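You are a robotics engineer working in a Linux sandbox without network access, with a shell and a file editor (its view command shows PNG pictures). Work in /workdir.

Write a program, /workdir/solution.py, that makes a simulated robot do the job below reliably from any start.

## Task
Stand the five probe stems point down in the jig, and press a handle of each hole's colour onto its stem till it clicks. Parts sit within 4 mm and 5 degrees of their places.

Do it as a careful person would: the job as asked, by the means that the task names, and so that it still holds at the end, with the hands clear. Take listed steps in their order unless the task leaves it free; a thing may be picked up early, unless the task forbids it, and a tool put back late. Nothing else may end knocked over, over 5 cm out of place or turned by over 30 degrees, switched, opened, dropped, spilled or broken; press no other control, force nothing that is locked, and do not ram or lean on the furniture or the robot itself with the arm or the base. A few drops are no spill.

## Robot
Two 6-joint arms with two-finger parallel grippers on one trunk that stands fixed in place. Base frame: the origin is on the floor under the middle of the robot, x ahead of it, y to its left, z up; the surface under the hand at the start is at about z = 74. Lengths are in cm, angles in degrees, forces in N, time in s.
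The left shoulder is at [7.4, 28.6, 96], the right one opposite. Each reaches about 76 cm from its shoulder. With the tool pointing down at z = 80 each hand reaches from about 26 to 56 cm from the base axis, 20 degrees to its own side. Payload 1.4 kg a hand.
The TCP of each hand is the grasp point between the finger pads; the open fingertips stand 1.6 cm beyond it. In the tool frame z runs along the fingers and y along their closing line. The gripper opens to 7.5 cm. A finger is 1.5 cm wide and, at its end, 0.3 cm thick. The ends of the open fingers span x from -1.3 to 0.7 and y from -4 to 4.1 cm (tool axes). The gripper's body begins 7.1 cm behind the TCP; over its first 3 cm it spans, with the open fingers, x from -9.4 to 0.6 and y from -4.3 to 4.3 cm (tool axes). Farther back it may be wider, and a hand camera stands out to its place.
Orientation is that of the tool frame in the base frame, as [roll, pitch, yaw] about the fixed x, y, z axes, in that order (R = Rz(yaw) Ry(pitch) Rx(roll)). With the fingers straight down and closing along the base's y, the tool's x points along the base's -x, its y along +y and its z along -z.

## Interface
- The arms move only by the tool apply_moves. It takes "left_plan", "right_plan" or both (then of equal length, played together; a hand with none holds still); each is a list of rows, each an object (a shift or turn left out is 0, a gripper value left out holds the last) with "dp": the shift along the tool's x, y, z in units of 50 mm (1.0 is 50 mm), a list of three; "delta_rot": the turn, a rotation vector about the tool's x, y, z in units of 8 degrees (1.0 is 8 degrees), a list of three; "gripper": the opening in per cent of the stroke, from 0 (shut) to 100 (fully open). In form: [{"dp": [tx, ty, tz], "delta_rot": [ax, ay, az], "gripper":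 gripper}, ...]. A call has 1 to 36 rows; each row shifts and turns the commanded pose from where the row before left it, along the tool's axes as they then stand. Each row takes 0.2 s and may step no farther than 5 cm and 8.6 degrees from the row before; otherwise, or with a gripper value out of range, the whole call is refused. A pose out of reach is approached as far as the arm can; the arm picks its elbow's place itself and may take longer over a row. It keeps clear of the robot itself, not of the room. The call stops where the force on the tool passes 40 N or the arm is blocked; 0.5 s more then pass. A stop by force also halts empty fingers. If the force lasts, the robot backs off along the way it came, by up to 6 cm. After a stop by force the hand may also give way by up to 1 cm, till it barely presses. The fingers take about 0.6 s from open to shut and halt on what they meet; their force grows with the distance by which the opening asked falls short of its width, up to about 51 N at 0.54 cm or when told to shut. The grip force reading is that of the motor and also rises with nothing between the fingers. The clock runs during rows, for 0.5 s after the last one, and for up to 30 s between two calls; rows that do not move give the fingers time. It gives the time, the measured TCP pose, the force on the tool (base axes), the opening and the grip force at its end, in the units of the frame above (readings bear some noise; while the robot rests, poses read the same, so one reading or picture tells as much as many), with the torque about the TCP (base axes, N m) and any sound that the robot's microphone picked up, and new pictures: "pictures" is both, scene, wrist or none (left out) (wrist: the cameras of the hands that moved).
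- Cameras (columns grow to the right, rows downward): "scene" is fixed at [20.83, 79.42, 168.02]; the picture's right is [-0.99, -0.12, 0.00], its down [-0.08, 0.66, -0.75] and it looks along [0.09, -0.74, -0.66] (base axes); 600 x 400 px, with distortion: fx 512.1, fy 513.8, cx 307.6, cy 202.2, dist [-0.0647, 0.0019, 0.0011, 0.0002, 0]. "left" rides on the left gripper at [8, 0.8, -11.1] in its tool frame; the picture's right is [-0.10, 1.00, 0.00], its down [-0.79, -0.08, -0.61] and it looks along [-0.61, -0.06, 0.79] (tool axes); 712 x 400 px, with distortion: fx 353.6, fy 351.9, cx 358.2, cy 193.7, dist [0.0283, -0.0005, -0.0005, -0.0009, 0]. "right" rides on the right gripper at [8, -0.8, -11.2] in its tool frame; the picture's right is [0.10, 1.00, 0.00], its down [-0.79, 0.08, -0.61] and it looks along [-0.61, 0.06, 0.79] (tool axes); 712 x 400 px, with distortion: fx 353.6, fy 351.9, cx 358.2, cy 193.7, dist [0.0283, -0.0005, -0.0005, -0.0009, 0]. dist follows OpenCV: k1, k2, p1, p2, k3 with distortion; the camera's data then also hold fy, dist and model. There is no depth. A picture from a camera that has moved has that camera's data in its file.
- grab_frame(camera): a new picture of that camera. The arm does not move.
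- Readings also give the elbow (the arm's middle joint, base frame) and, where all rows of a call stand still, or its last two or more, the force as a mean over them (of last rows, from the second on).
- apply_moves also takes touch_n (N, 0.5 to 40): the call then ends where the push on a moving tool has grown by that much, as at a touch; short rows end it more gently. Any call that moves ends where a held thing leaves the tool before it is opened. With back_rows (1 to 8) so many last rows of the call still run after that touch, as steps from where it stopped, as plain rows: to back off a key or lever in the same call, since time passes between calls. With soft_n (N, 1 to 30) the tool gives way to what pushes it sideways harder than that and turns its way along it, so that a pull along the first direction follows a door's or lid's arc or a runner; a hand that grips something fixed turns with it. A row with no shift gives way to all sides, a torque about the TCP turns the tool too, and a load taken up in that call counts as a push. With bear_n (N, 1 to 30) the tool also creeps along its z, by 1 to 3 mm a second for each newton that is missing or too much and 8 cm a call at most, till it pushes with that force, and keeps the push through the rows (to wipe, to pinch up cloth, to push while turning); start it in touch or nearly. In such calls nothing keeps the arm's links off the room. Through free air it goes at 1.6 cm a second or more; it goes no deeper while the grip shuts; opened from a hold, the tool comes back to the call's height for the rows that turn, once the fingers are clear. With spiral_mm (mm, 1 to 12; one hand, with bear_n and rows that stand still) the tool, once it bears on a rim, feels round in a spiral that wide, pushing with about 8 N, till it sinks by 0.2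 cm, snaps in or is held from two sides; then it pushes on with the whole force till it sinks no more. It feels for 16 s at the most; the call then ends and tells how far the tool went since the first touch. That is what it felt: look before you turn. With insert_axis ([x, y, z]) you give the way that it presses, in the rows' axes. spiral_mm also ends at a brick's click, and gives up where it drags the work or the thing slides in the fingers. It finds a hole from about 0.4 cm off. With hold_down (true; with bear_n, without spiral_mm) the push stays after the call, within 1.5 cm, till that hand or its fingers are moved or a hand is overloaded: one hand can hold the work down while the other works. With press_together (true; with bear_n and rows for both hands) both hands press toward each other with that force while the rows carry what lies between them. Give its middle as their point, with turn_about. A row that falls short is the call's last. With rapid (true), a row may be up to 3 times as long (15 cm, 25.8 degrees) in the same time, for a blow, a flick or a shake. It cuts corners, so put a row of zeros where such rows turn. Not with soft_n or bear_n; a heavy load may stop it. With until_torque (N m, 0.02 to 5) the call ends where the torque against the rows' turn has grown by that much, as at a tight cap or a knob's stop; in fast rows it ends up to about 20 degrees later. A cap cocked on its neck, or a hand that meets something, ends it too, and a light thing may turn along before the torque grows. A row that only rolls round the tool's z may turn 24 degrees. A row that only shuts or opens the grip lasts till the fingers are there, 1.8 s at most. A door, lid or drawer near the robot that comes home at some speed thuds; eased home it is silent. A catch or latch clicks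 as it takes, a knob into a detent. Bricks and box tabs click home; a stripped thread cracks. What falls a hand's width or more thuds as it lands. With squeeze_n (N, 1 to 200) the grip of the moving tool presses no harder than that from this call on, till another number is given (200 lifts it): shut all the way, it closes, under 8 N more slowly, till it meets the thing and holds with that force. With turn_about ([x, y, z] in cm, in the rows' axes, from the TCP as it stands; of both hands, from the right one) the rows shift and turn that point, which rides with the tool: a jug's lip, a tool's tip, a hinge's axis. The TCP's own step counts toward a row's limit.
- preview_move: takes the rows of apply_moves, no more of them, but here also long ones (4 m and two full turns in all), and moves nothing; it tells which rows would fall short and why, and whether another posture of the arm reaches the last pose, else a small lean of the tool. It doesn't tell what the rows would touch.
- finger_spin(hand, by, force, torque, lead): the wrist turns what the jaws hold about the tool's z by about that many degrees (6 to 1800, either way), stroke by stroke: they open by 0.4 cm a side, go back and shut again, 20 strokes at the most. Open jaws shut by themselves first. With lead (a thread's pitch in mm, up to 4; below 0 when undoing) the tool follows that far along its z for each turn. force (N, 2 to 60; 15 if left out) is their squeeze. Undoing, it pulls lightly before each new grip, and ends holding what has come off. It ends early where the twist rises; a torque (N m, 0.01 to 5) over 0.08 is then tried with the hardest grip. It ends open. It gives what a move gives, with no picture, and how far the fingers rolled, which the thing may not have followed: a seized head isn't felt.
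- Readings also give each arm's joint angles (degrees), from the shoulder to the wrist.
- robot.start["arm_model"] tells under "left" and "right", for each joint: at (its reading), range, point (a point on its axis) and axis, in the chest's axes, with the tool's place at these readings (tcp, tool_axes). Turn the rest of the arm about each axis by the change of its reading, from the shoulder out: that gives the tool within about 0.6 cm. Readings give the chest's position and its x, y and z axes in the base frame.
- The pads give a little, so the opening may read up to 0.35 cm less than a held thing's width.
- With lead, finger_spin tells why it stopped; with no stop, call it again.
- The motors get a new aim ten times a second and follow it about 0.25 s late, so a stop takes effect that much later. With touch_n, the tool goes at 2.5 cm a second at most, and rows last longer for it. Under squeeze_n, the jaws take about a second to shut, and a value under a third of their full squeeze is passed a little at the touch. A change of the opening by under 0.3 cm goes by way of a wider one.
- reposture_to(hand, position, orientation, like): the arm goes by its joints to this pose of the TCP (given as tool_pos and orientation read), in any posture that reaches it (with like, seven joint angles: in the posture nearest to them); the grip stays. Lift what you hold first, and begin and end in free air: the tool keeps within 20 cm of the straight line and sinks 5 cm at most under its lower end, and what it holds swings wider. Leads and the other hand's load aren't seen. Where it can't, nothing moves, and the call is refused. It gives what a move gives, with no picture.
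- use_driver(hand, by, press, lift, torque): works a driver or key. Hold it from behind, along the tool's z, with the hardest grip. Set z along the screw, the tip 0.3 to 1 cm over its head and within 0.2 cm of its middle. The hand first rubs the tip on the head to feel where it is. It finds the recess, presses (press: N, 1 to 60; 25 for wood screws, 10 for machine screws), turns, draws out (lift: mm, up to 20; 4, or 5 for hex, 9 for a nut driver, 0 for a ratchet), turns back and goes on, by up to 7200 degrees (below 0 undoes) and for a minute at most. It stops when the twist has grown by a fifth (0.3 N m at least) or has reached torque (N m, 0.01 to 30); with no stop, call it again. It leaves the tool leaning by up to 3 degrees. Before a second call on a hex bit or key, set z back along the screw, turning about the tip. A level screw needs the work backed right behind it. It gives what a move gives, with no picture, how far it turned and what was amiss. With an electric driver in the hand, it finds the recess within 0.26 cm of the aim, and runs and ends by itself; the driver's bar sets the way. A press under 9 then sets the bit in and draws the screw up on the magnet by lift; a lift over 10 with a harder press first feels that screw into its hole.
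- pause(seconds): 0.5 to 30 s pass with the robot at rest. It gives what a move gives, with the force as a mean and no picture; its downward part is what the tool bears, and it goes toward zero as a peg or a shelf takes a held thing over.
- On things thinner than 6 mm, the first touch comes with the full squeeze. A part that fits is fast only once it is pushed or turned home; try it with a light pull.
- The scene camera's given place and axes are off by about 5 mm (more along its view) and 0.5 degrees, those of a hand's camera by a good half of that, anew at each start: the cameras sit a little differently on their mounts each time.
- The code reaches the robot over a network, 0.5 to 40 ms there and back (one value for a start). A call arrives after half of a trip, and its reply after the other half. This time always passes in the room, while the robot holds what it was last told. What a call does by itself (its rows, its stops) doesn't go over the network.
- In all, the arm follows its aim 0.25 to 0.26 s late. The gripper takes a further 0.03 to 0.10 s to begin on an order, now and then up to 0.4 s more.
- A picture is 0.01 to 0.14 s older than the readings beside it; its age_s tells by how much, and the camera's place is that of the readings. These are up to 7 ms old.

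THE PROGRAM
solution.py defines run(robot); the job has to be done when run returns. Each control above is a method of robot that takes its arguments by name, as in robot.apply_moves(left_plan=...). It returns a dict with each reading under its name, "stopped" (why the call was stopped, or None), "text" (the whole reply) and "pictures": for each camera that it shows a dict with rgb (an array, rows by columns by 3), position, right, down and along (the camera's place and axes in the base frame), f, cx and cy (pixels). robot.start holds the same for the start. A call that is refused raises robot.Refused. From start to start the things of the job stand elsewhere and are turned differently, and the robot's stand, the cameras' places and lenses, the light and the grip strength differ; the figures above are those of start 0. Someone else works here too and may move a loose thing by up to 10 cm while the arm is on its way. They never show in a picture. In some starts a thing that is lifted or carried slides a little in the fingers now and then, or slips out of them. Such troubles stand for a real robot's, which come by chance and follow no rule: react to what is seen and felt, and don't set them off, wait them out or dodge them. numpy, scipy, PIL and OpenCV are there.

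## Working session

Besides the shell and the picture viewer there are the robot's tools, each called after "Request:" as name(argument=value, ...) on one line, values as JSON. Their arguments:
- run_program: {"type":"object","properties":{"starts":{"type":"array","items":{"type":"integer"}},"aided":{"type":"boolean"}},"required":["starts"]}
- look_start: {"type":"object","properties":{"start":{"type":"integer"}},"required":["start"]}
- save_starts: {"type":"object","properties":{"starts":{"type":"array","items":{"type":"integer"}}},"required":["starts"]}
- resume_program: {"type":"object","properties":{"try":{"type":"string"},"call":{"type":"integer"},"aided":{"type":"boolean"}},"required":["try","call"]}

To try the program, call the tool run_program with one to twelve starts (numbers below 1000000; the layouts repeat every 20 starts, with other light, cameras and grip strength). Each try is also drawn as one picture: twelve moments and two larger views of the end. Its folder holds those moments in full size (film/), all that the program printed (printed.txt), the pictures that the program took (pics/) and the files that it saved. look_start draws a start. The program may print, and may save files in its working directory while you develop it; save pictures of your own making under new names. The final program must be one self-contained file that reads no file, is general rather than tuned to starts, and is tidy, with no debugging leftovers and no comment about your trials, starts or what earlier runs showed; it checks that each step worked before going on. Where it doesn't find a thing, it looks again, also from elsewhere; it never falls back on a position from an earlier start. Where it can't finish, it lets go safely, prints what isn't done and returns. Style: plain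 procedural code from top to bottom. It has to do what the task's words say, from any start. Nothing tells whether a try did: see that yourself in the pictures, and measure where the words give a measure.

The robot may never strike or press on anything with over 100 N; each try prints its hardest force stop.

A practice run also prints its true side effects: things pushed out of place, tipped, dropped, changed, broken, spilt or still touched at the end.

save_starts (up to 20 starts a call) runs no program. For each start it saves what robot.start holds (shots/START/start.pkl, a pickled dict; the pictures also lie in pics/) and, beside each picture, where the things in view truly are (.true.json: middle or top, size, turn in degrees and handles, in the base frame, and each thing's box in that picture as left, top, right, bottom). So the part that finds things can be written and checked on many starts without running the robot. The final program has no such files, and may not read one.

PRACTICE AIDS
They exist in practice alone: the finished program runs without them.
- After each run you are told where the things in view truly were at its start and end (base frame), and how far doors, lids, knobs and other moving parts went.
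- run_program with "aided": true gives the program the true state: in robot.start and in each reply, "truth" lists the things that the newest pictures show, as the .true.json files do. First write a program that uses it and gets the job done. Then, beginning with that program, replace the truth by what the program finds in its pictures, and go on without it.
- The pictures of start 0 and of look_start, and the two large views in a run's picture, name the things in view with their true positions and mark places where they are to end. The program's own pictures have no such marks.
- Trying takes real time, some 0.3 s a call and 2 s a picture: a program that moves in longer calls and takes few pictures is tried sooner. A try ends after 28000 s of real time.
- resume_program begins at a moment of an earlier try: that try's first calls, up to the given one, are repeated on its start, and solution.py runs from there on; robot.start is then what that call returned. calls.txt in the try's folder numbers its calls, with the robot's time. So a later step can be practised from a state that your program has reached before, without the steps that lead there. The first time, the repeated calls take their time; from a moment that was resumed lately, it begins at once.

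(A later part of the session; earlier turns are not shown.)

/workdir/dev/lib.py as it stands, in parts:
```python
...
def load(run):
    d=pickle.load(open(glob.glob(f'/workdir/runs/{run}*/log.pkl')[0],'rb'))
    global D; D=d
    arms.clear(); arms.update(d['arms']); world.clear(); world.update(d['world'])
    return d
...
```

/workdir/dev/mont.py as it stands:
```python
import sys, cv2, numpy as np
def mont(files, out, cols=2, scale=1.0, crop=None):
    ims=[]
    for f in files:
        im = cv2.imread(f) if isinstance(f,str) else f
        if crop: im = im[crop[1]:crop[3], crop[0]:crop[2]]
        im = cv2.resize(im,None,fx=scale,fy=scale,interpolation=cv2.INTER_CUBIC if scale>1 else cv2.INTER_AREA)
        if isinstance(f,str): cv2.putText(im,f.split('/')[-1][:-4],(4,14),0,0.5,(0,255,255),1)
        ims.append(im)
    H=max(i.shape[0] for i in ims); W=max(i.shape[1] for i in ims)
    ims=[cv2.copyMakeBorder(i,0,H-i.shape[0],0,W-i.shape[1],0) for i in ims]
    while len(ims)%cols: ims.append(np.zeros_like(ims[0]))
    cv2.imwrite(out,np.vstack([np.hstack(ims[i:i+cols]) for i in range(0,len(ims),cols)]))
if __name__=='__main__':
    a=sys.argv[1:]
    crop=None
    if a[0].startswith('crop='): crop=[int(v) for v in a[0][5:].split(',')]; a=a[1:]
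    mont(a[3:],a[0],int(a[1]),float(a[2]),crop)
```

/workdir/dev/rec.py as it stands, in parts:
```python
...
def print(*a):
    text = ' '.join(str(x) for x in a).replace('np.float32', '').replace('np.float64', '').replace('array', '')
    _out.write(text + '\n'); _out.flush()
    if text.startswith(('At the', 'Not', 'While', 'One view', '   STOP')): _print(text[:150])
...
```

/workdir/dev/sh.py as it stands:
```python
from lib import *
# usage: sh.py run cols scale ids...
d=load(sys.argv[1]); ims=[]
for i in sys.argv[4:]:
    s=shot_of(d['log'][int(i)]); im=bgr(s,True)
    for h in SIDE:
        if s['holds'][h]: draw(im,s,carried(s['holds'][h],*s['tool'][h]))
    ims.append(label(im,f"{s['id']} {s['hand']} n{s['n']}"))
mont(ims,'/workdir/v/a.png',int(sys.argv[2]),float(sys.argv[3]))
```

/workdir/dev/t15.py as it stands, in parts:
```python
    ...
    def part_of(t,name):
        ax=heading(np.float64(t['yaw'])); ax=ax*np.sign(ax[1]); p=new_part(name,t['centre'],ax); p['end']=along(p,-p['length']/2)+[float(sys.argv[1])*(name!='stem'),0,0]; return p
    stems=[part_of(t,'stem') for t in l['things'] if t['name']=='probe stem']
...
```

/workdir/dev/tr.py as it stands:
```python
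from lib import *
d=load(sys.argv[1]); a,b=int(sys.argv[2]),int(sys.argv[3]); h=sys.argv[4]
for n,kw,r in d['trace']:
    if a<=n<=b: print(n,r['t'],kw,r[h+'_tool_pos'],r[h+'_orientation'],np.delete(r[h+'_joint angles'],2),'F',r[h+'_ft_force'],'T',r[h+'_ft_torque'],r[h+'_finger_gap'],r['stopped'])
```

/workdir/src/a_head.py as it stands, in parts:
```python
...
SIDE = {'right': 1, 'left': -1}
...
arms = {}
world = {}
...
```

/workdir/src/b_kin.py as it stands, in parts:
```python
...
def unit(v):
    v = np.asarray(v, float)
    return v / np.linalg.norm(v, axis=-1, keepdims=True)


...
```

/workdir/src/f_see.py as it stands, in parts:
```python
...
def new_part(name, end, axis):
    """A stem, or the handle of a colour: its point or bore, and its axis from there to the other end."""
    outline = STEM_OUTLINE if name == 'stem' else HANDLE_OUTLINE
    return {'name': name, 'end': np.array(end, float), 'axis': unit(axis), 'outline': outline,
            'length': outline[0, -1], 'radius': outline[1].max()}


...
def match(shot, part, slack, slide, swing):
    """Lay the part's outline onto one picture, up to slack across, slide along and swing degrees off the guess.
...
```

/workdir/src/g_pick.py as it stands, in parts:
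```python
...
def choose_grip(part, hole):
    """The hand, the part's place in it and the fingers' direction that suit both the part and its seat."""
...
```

```bash
cd /workdir/dev && python3 tr.py 027_start29 408 415 left | cut -c1-260; python3 - <<'E'
from lib import *
d=load('027_start29')
for n,kw,r in d['trace']:
    if n in (411,412): print(r['text'])
E
python3 tr.py 027_start38 330 338 right | cut -c1-260; python3 sh.py 027_start38 2 1 86 87 88 89
```

```text
408 630.4 {} [35.09, 7.21, 77.1] [-176.7, -19.5, -111.1] [ 22.9  35.1 117.3  23.4  70.6  93.1] F [-1.4, 0.4, 2.2] T [-0.03, 0.13, 0.03] 3.0 None
409 631.6 {} [35.16, 7.18, 76.66] [-176.5, -19.7, -111.2] [ 22.9  36.  117.3  22.3  70.5  93.1] F [-1.5, 0.1, 5.9] T [0.12, 0.13, 0.05] 3.0 None
410 632.9 {} [35.12, 7.1, 76.61] [-176.4, -19.8, -111.4] [ 22.9  36.1 117.3  22.2  70.4  93. ] F [-0.4, 0.0, 6.5] T [0.12, 0.11, 0.04] 1.64 None
411 635.8 {} [34.82, 7.6, 83.57] [-177.7, -18.7, -110.8] [ 22.8  25.3 113.8  37.9  71.4  92.8] F [-0.6, 0.3, -0.5] T [0.01, 0.02, 0.01] 0.0 stopped in row 10 (left hand): the held thing left the tool; the commanded pose is now the measured one
412 637.0 {} [34.82, 7.6, 83.57] [-177.7, -18.7, -110.8] [ 22.8  25.3 113.8  37.9  71.4  92.9] F [0.9, 0.3, -0.5] T [-0.04, -0.01, 0.05] 0.0 None
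413 638.1 {} [34.82, 7.6, 83.57] [-177.7, -18.7, -110.8] [ 22.8  25.3 113.8  37.9  71.4  92.9] F [-0.5, 1.4, -0.8] T [-0.01, -0.01, 0.01] 0.0 None
414 641.4 {} [21.33, 30.86, 99.93] [-179.4, 0.9, -175.7] [ -4.  -16.9 114.4  81.6  89.4   0.3] F [2.5, -1.0, 1.8] T [-0.04, -0.07, 0.09] 0.0 None
415 643.0 {} [21.28, 30.95, 99.91] [-179.6, 0.7, -176.0] [ -4.  -16.9 114.4  81.8  89.6   0.1] F [1.9, -1.7, 0.9] T [-0.02, -0.06, -0.01] 7.5 None
t: 635.8
left_tool_pos: [34.82, 7.6, 83.57]
left_orientation: [-177.7, -18.7, -110.8]
left_ft_force: [-0.6, 0.3, -0.5]
left_ft_torque: [0.01, 0.02, 0.01]
left_finger_gap: 0.0
left_grasp_force: 39.9
left_joint angles: [22.8, 25.3, 0.0, 113.8, 37.9, 71.4, 92.8]
left_elbow: [18.2, 24.8, 119.89]
right_tool_pos: [21.3, -30.88, 99.74]
right_orientation: [179.4, 0.7, 175.3]
right_ft_force: [0.1, -0.6, -0.2]
right_ft_torque: [-0.01, 0.02, 0.01]
right_finger_gap: 7.5
right_grasp_force: 0.1
right_joint angles: [-4.2, -16.8, 0.0, 114.9, 81.3, 89.4, 0.5]
right_elbow: [0.4, -29.6, 121.3]
left joints allow a turn about the tool's z of: [220.0, -20.0]
chest position: [-0.01, 0.01, 96.01]
chest axes: [[1.0, 0.0, 0.0], [0.0, 1.0, 0.0], [0.0, 0.0, 1.0]]
stopped in row 10 (left hand): the held thing left the tool; the commanded pose is now the measured one
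t: 637.0
left_tool_pos: [34.82, 7.6, 83.57]
left_orientation: [-177.7, -18.7, -110.8]
left_ft_force: [0.9, 0.3, -0.5]
left_mean force: [-0.21, 0.2, -0.23]
left_ft_torque: [-0.04, -0.01, 0.05]
left_finger_gap: 0.0
left_grasp_force: 40.0
left_joint angles: [22.8, 25.3, 0.0, 113.8, 37.9, 71.4, 92.9]
left_elbow: [18.2, 24.8, 119.89]
right_tool_pos: [21.31, -30.87, 99.74]
right_orientation: [179.4, 0.7, 175.3]
right_ft_force: [-0.1, 0.5, -0.2]
right_mean force: [0.01, -0.16, -0.01]
right_ft_torque: [0.02, 0.01, -0.03]
right_finger_gap: 7.5
right_grasp_force: 0.1
right_joint angles: [-4.2, -16.8, 0.0, 114.9, 81.3, 89.4, 0.6]
right_elbow: [0.4, -29.6, 121.3]
left joints allow a turn about the tool's z of: [220.0, -20.0]
chest position: [-0.01, 0.01, 96.01]
chest axes: [[1.0, 0.0, 0.0], [0.0, 1.0, 0.0], [0.0, 0.0, 1.0]]
330 541.8 {} [39.11, 12.53, 82.53] [-156.9, 1.1, -77.7] [ 60.2  60.6  52.2  50.5 106.3 -44.2] F [-3.5, -6.0, 1.0] T [-0.01, 0.09, 0.0] 3.04 None
331 543.2 {} [40.59, 13.3, 80.5] [-155.4, 1.0, -77.8] [ 59.6  65.7  47.6  48.9 107.2 -45.1] F [-6.2, -10.7, 0.9] T [0.02, 0.12, -0.03] 3.04 None
332 544.3 {} [41.32, 13.05, 78.72] [-155.7, 0.4, -77.6] [ 58.8  68.2  46.6  47.7 107.  -46.1] F [-5.9, -11.2, 0.5] T [-0.06, -0.03, -0.06] 3.04 None
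334 545.7 {} [41.81, 13.69, 77.82] [-155.5, 0.8, -77.7] [ 58.7  71.6  41.9  48.4 106.9 -46.1] F [-7.6, -10.8, 2.1] T [0.03, -0.1, -0.06] 3.04 None
335 546.8 {} [42.16, 13.8, 77.1] [-155.7, 1.1, -77.9] [ 58.3  73.7  39.3  49.  106.6 -46.1] F [-5.7, -8.8, 2.8] T [-0.02, -0.06, -0.09] 3.04 None
336 548.0 {} [42.89, 14.26, 77.04] [-155.2, 1.4, -77.5] [ 58.   76.2  34.5  50.4 106.5 -47. ] F [-5.2, -6.8, 3.7] T [0.0, 0.0, -0.06] 3.04 None
337 549.3 {} [42.85, 14.35, 77.18] [-155.0, 1.5, -77.5] [ 58.1  76.1  34.5  50.4 106.6 -46.9] F [-1.6, -2.3, 1.2] T [0.03, 0.04, 0.02] 3.04 None
338 551.6 {} [39.54, 12.89, 81.38] [-156.7, 0.4, -77.6] [ 60.2  63.6  49.2  50.8 106.8 -44.6] F [6.2, 9.7, -1.5] T [0.07, 0.01, 0.07] 3.04 None
```

View /workdir/v/a.png

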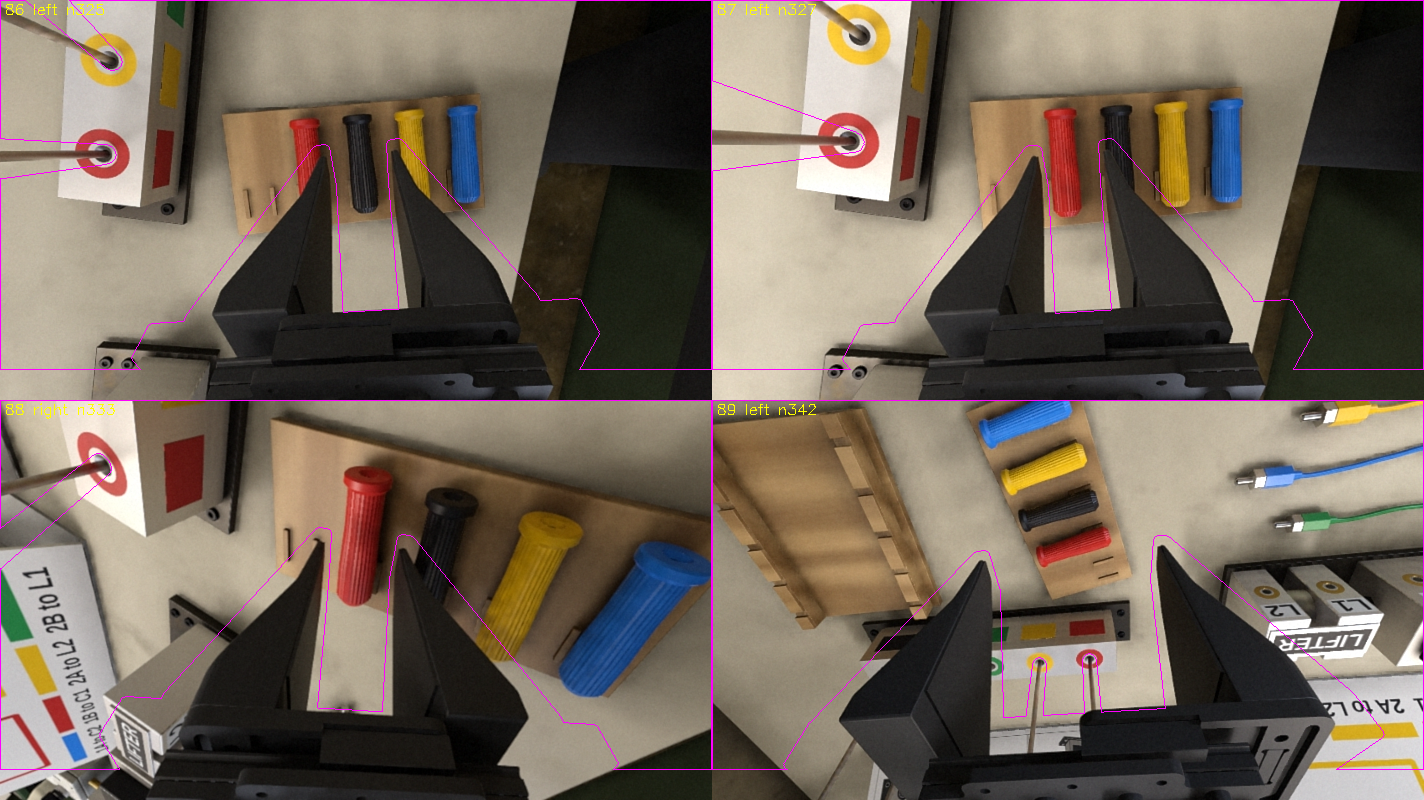

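```bash
cd /workdir/dev && cat lib.py t15.py; cat > t24.py <<'E'
from lib import *
d=load('027_start38')
s=d['snap'][max(k for k in d['snap'] if k<=327)]
for h in SIDE: arms[h].update(s['arms'][h])
world.update(s['world']); world['failed']=[]
hole=[h for h in world['holes'] if h['colour']=='red'][0]
for mid,ax in (([43.11,13.77,75.7],[-.25,.97,0]),([43.5,13.81,75.7],[-.23,.97,0]),([43.11,13.5,75.7],[-.25,.97,0]),([43.11,13.5,75.7],[-.27,.97,0]),([43.11,13.5,75.7],[-.2,.97,0])):
    part=new_part('red',np.array(mid)-3.3*unit(ax),ax)
    world['rooms']={}
    print(choose_grip(part,hole)[0], {k:round(float(v),1) for k,v in world['rooms'].items()})
E
python3 t24.py | cut -c1-700 | sed 's/np.float64//g'
```

```text
import glob, pickle, sys
import numpy as np, cv2
for f in sorted(glob.glob('/workdir/src/[a-y]_*.py')):
    exec(compile(open(f).read(), f, 'exec'), globals())
np.set_printoptions(precision=2, suppress=True, linewidth=200)
sys.path.insert(0,'/workdir/dev')
from mont import mont
def load(run):
    d=pickle.load(open(glob.glob(f'/workdir/runs/{run}*/log.pkl')[0],'rb'))
    global D; D=d
    arms.clear(); arms.update(d['arms']); world.clear(); world.update(d['world'])
    return d
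def shot_of(s, recal=False):
    s=dict(s, rgb=s['rgb'].astype(np.float32), free=s['free'].astype(np.float32))
    if recal: s['at'],s['axes']=camera_pose(s,arms[s['hand']]['cal'])
    return s
def bgr(s, mask=False):
    im=np.clip(s['rgb'],0,255).astype(np.uint8)[...,::-1].copy()
    if mask:
        c,_=cv2.findContours((s['free']>0).astype(np.uint8),cv2.RETR_LIST,cv2.CHAIN_APPROX_NONE); cv2.drawContours(im,c,-1,(255,0,255),1)
    return im
def dot(im,uv,col=(0,0,255),r=2,k=1):
    for u in np.reshape(uv,(-1,2)): cv2.circle(im,tuple(int(round(((a+0.5)*k-0.5)*16)) for a in u),int(r*16),col,1,cv2.LINE_AA,4)
def label(im,t): cv2.putText(im,str(t),(4,14),0,0.5,(0,255,255),1); return im
_shot_of=shot_of
def shot_of(s,recal=False):
    s=_shot_of(s,recal)
    if s.get('empty') is not None: s['empty']=shot_of(D['log'][s['empty']])
    else: s['empty']=None
    if 'white' not in s: s['white']=np.percentile(s['rgb'].max(-1)[s['free']>0],80)
    return s
def draw(im,s,part,col=(0,255,0),k=1,off=(0,0)):
    ss=np.r_[part['outline'][0]]; r=part['outline'][1]
    w=unit(np.cross(part['axis'],part['end']-s['at']))
    P=np.vstack([along(part,ss)+r[:,None]*w,(along(part,ss)-r[:,None]*w)[::-1]])
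    uv=((project(s,P)-off+0.5)*k-0.5)*16
    cv2.polylines(im,[uv.round().astype(np.int32)],True,col,1,cv2.LINE_AA,4)
    dot(im,project(s,part['end'])-off,col,3,k)
def jac(hand,q):
    p,R=fk(hand,q); P,RR=fk(hand,q+1e-3*np.eye(6))
    return np.vstack([((P-p)/100).T/np.radians(1e-3), turn_vector(RR@R.T).T/1e-3])
from lib import *
import io, contextlib, time
load('024_start1')
L=pickle.load(open('lay.pkl','rb'))
for a in arms.values(): a.update(cal=CAL_USUAL.copy(),holds=None,gap=3.0,q=TUCKED,aim=TUCKED)
world['failed']=[]
def quiet(f,*a):
    b=io.StringIO()
    with contextlib.redirect_stdout(b): r=f(*a)
    return r,b.getvalue().strip()
for k,l in L.items():
    off={'red':(22.7,-24.95),'blue':(14.1,-24.95),'yellow':(18.4,-28.95),'green':(9.8,-28.95)}
    js=[np.array(t['centre'][:2])+off[t['name'].split()[0]] for t in l['things'] if 'plug' in t['name']]
    if not js: print(k,'no jig',[j[1] for j in l['jig']]); continue
    jig=js[0]; world['jig']=np.r_[jig,JIG_Z,90]
    world['holes']=[dict(colour=c,at=at,filled=False,capped=False) for c,at in zip(('black','blue','green','yellow','red'),hole_places(world['jig']))]
    def part_of(t,name):
        ax=heading(np.float64(t['yaw'])); ax=ax*np.sign(ax[1]); p=new_part(name,t['centre'],ax); p['end']=along(p,-p['length']/2)+[float(sys.argv[1])*(name!='stem'),0,0]; return p
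    stems=[part_of(t,'stem') for t in l['things'] if t['name']=='probe stem']
    jobs=[(s,h) for s,h in zip(stems,world['holes'])]+[(part_of(t,h['colour']),h) for h in world['holes'] for t in l['things'] if t['name']==h['colour']+' handle']
    out=[]
    for part,hole in jobs:
        if part['name']!='stem':
            for h in world['holes']: h['filled']=True
        try:
            (key,held,toward),txt=quiet(choose_grip,part,hole); hand=key[0]
            out.append('%s %s%d/%+d r%.1f'%(part['name'][:3],key[0][0],key[1],key[2],world['rooms'][key])+(' %s'%(middle_of(part)[:2]-jig) if part['name']=='green' else ''))
        except (Stuck,OutOfReach) as e: out.append(part['name']+' XXXX')
        hole['filled' if part['name']=='stem' else 'capped']=True
    print(k,jig,' | '.join(out))
   grip ((36.44110560660004), ('right', 0, (-24.0))) 10 room 4.1
('right', 0, (-24.0)) {('right', -10, (-30.0)): 6.1, ('right', -10, (-24.0)): 6.1, ('right', -10, (-18.0)): 6.1, ('right', -5, (-30.0)): 5.4, ('right', -5, (-24.0)): 5.0, ('right', -5, (-18.0)): 5.2, ('right', 0, (-30.0)): 4.5, ('right', 0, (-24.0)): 4.1, ('left', 20, (24.0)): 0.2, ('left', 30, (18.0)): 1.2}
   grip ((20.599667456404763), ('left', 30, (6.0))) 12 room 3.1
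('left', 30, (6.0)) {('right', -10, (-30.0)): 5.7, ('right', -10, (-24.0)): 5.7, ('right', -10, (-18.0)): 5.7, ('right', -5, (-30.0)): 5.3, ('right', -5, (-24.0)): 4.9, ('right', 0, (-30.0)): 4.4, ('right', 0, (-24.0)): 4.1, ('left', 20, (18.0)): 1.1, ('left', 20, (24.0)): 0.1, ('left', 30, (6.0)): 3.1, ('left', 30, (12.0)): 2.0, ('left', 30, (18.0)): 1.1}
   grip ((34.18019420654889), ('right', 0, (-24.0))) 9 room 4.3
('right', 0, (-24.0)) {('right', -10, (-30.0)): 6.1, ('right', -10, (-24.0)): 6.1, ('right', -10, (-18.0)): 6.1, ('right', -5, (-30.0)): 5.6, ('right', -5, (-24.0)): 5.2, ('right', -5, (-18.0)): 5.4, ('right', 0, (-30.0)): 4.7, ('right', 0, (-24.0)): 4.3, ('left', 20, (24.0)): 0.1}
   grip ((32.49086893170215), ('right', 0, (-24.0))) 8 room 4.4
('right', 0, (-24.0)) {('right', -10, (-30.0)): 6.1, ('right', -10, (-24.0)): 6.1, ('right', -10, (-18.0)): 6.1, ('right', -5, (-30.0)): 5.8, ('right', -5, (-24.0)): 5.3, ('right', -5, (-18.0)): 5.5, ('right', 0, (-30.0)): 4.9, ('right', 0, (-24.0)): 4.4}
   grip ((13.048805965042908), ('left', 30, (0.0))) 16 room 3.6
('left', 30, (0.0)) {('right', -10, (-30.0)): 6.1, ('right', -10, (-24.0)): 5.9, ('right', -10, (-18.0)): 6.0, ('right', -5, (-30.0)): 5.1, ('right', -5, (-24.0)): 4.8, ('right', -5, (-18.0)): 5.1, ('right', 0, (-30.0)): 4.3, ('right', 0, (-24.0)): 4.0, ('left', 20, (12.0)): 3.1, ('left', 20, (18.0)): 1.3, ('left', 30, (-12.0)): 4.3, ('left', 30, (-6.0)): 4.0, ('left', 30, (0.0)): 3.6, ('left', 30, (6.0)): 3.2, ('left', 30, (12.0)): 2.2, ('left', 30, (18.0)): 1.3}
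```

```bash
cd /workdir && python3 - <<'E'
import glob,re,numpy as np
for f in sorted(glob.glob('runs/02[2-7]_*/log.txt')):
    L=open(f).read().split('\n'); out=[]; cur=None; k=0
    for l in L:
        if l.startswith('=='): cur=l.split()[1:3]; k=0
        m=re.match(r'\s+measure (\d+) \[(.*?)\] \[(.*?)\]',l)
        if m:
            e=np.array(m.group(2).split(),float); a=np.array(m.group(3).split(),float)
            if (k==0 and (np.linalg.norm(a)>4 or np.linalg.norm(e)>1.0)) or (k>0 and (np.linalg.norm(a)>2 or np.linalg.norm(e)>0.4)): out.append('%s#%d id%s e%s a%s'%(cur[0]+'/'+cur[1][:3],k,m.group(1),e,a))
            k+=1
    print(f[5:-8],'; '.join(out)[:400])
E
```

```text
024_start1 black/bla#1 id76 e[-0.02  0.    0.63] a[  1.51   0.   -13.08]; red/red#2 id126 e[-0.27  0.    0.48] a[-0.  -0.  -0.4]
024_start2 stem/blu#1 id39 e[0.84 0.   0.24] a[-0.43  0.    1.25]
024_start7 stem/red#8 id84 e[-0.06  0.    0.58] a[-0.09  0.    0.26]; green/gre#1 id129 e[ 0.03 -0.    0.06] a[ 0.87  0.   -2.01]; yellow/yel#1 id141 e[ 0.05 -0.    0.06] a[-0.86 -0.    2.45]
024_start8 red/red#1 id138 e[-0.06 -0.    0.19] a[ 1.4   0.   -2.89]
025_start10 
025_start11 stem/gre#8 id56 e[-0.06  0.    0.55] a[-0.01  0.    0.03]; stem/gre#9 id56 e[-0.06  0.    0.55] a[-0.01  0.    0.03]; stem/gre#12 id58 e[-2.09 -0.   -0.73] a[-0.05 -0.    0.13]
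025_start12 
025_start13 stem/yel#8 id64 e[0.19 0.   0.46] a[-0.11  0.    0.33]
025_start14 stem/yel#8 id70 e[0.06 0.   0.54] a[ 0.04  0.   -0.12]; stem/red#8 id90 e[-0.02  0.    0.43] a[ 0.    0.   -0.01]; blue/blu#0 id166 e[-0.09 -0.   -0.1 ] a[-1.35  0.    4.13]
025_start15 stem/blu#1 id41 e[0.3  0.   0.31] a[ 0.17  0.   -0.48]; black/bla#2 id107 e[0.23 0.   0.05] a[ 1.11  0.   -9.89]
025_start16 stem/red#8 id74 e[-0.37 -0.    0.77] a[ 0.28 -0.   -0.84]; blue/blu#1 id134 e[0.12 0.   0.04] a[ 1.57  0.   -4.28]
025_start17 black/bla#1 id100 e[-0.28 -0.    0.21] a[ 1.94  0.   -7.69]
025_start18 stem/gre#8 id60 e[-0.14  0.    0.45] a[-0.01  0.    0.03]; stem/red#4 id84 e[-1.06 -0.   -0.35] a[ 0.76 -0.   -1.92]; stem/red#5 id85 e[ 0.41  0.   -0.05] a[-0.72  0.    1.82]; stem/red#6 id86 e[0.7  0.   0.23] a[-0.05  0.    0.13]; stem/red#8 id117 e[-0.25 -0.    0.44] a[ 0.25 -0.   -1.3 ]
025_start19 
025_start28 stem/red#10 id77 e[ 0.25  0.   -0.52] a[-0.73  0.    2.3 ]
025_start9 stem/red#8 id73 e[0.24 0.   0.36] a[-0.04  0.    0.1 ]; stem/red#8 id101 e[-0.17  0.    0.72] a[ 0.16 -0.   -0.44]; stem/red#10 id103 e[ 0.45 -0.   -0.12] a[-0.08  0.    0.22]
026_start10 
027_start29 
027_start30 
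027_start31 
027_start32 
027_start34 green/gre#0 id77 e[-0.23 -0.    0.89] a[ 0.34 -0.   -6.82]; black/bla#1 id101 e[-0.07 -0.    0.34] a[  1.11   0.   -11.6 ]
027_start38 
```

```bash
cd /workdir && grep -A14 "^== black" runs/027_start34/log.txt | cut -c1-200; cd dev; cat zm.py; python3 sh.py 027_start34 2 1 99 100 101 102
```

```text
== black black n 364 t 587.9
   grip ((11.169191516421325), ('right', 0, (0.0))) 26 room 3.7
   examine 97 right [31.37  9.84 76.75] [-0.04  1.    0.03] [['f0.52 s0.90 e0.65', 'f0.51 s0.99 e0.39'], ['f0.42 s0.90 e0.50', 'f0.42 s0.94 e0.35']]
   grip ((12.811428164409865), ('right', 0, (-6.0))) 26 room 3.3
   low 98 [ 0.09 -0.07 -0.  ] ['f0.66 s1.00 e0.55']
   down 377 [-0.15 -0.11 -0.33] [-0.3  1.2  4.1]
   shut 1.63 [-0.12 -0.04 -0.22]
   lifted 99 [3.14 0.01 0.55] [-1.    0.    0.01] ['f0.76 s0.40 e0.74']
   watch left 930 sight -70.0 [-70.  38.  28.  90.] seen 1.00 [  47.52   -4.42  120.11    5.75   92.78 -103.18]
   measure 101 [-0.08 -0.    0.23] [-0.    0.   -0.06] ['f0.40 s0.42 e0.30']
   measure 101 [-0.07 -0.    0.34] [  1.11   0.   -11.6 ] ['f0.46 s0.27 e0.56']
   measure 102 [-0.06 -0.   -0.05] [0.   0.   0.46] ['f0.77 s0.39 e0.77']
   stem 104 [-0.04 -0.05 -0.42] [('left', 'f0.54 s1.00 e0.21'), ('right', 'f0.36 s0.14 e0.43')]
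      push 396 deep -1.12 force 0.0 off [-0.01  0.06] tilt [ 0.05 -0.11] lead [ 0.39  0.96  0.7  -1.95  0.62 -0.54] F [0.6 0.  3.7]
      push 397 deep -0.62 force 0.0 off [-0.04  0.02] tilt [-0.23 -0.19] lead [ 0.35  1.02  0.57 -1.59  0.48 -0.58] F [1.2 0.2 4.2]
from lib import *
# usage: zm.py run cols k w h  id:x:y ...
d=load(sys.argv[1]); ims=[]; k=int(sys.argv[3]); w,h=int(sys.argv[4]),int(sys.argv[5])
for a in sys.argv[6:]:
    i,x,y=map(int,a.split(':')); s=shot_of(d['log'][i]); im=cv2.copyMakeBorder(bgr(s),200,200,200,200,0)
    ims.append(label(cv2.resize(im[y+200-h//2:y+200+h//2,x+200-w//2:x+200+w//2],None,fx=k,fy=k,interpolation=cv2.INTER_CUBIC),i))
mont(ims,'/workdir/v/a.png',int(sys.argv[2]),1)
```

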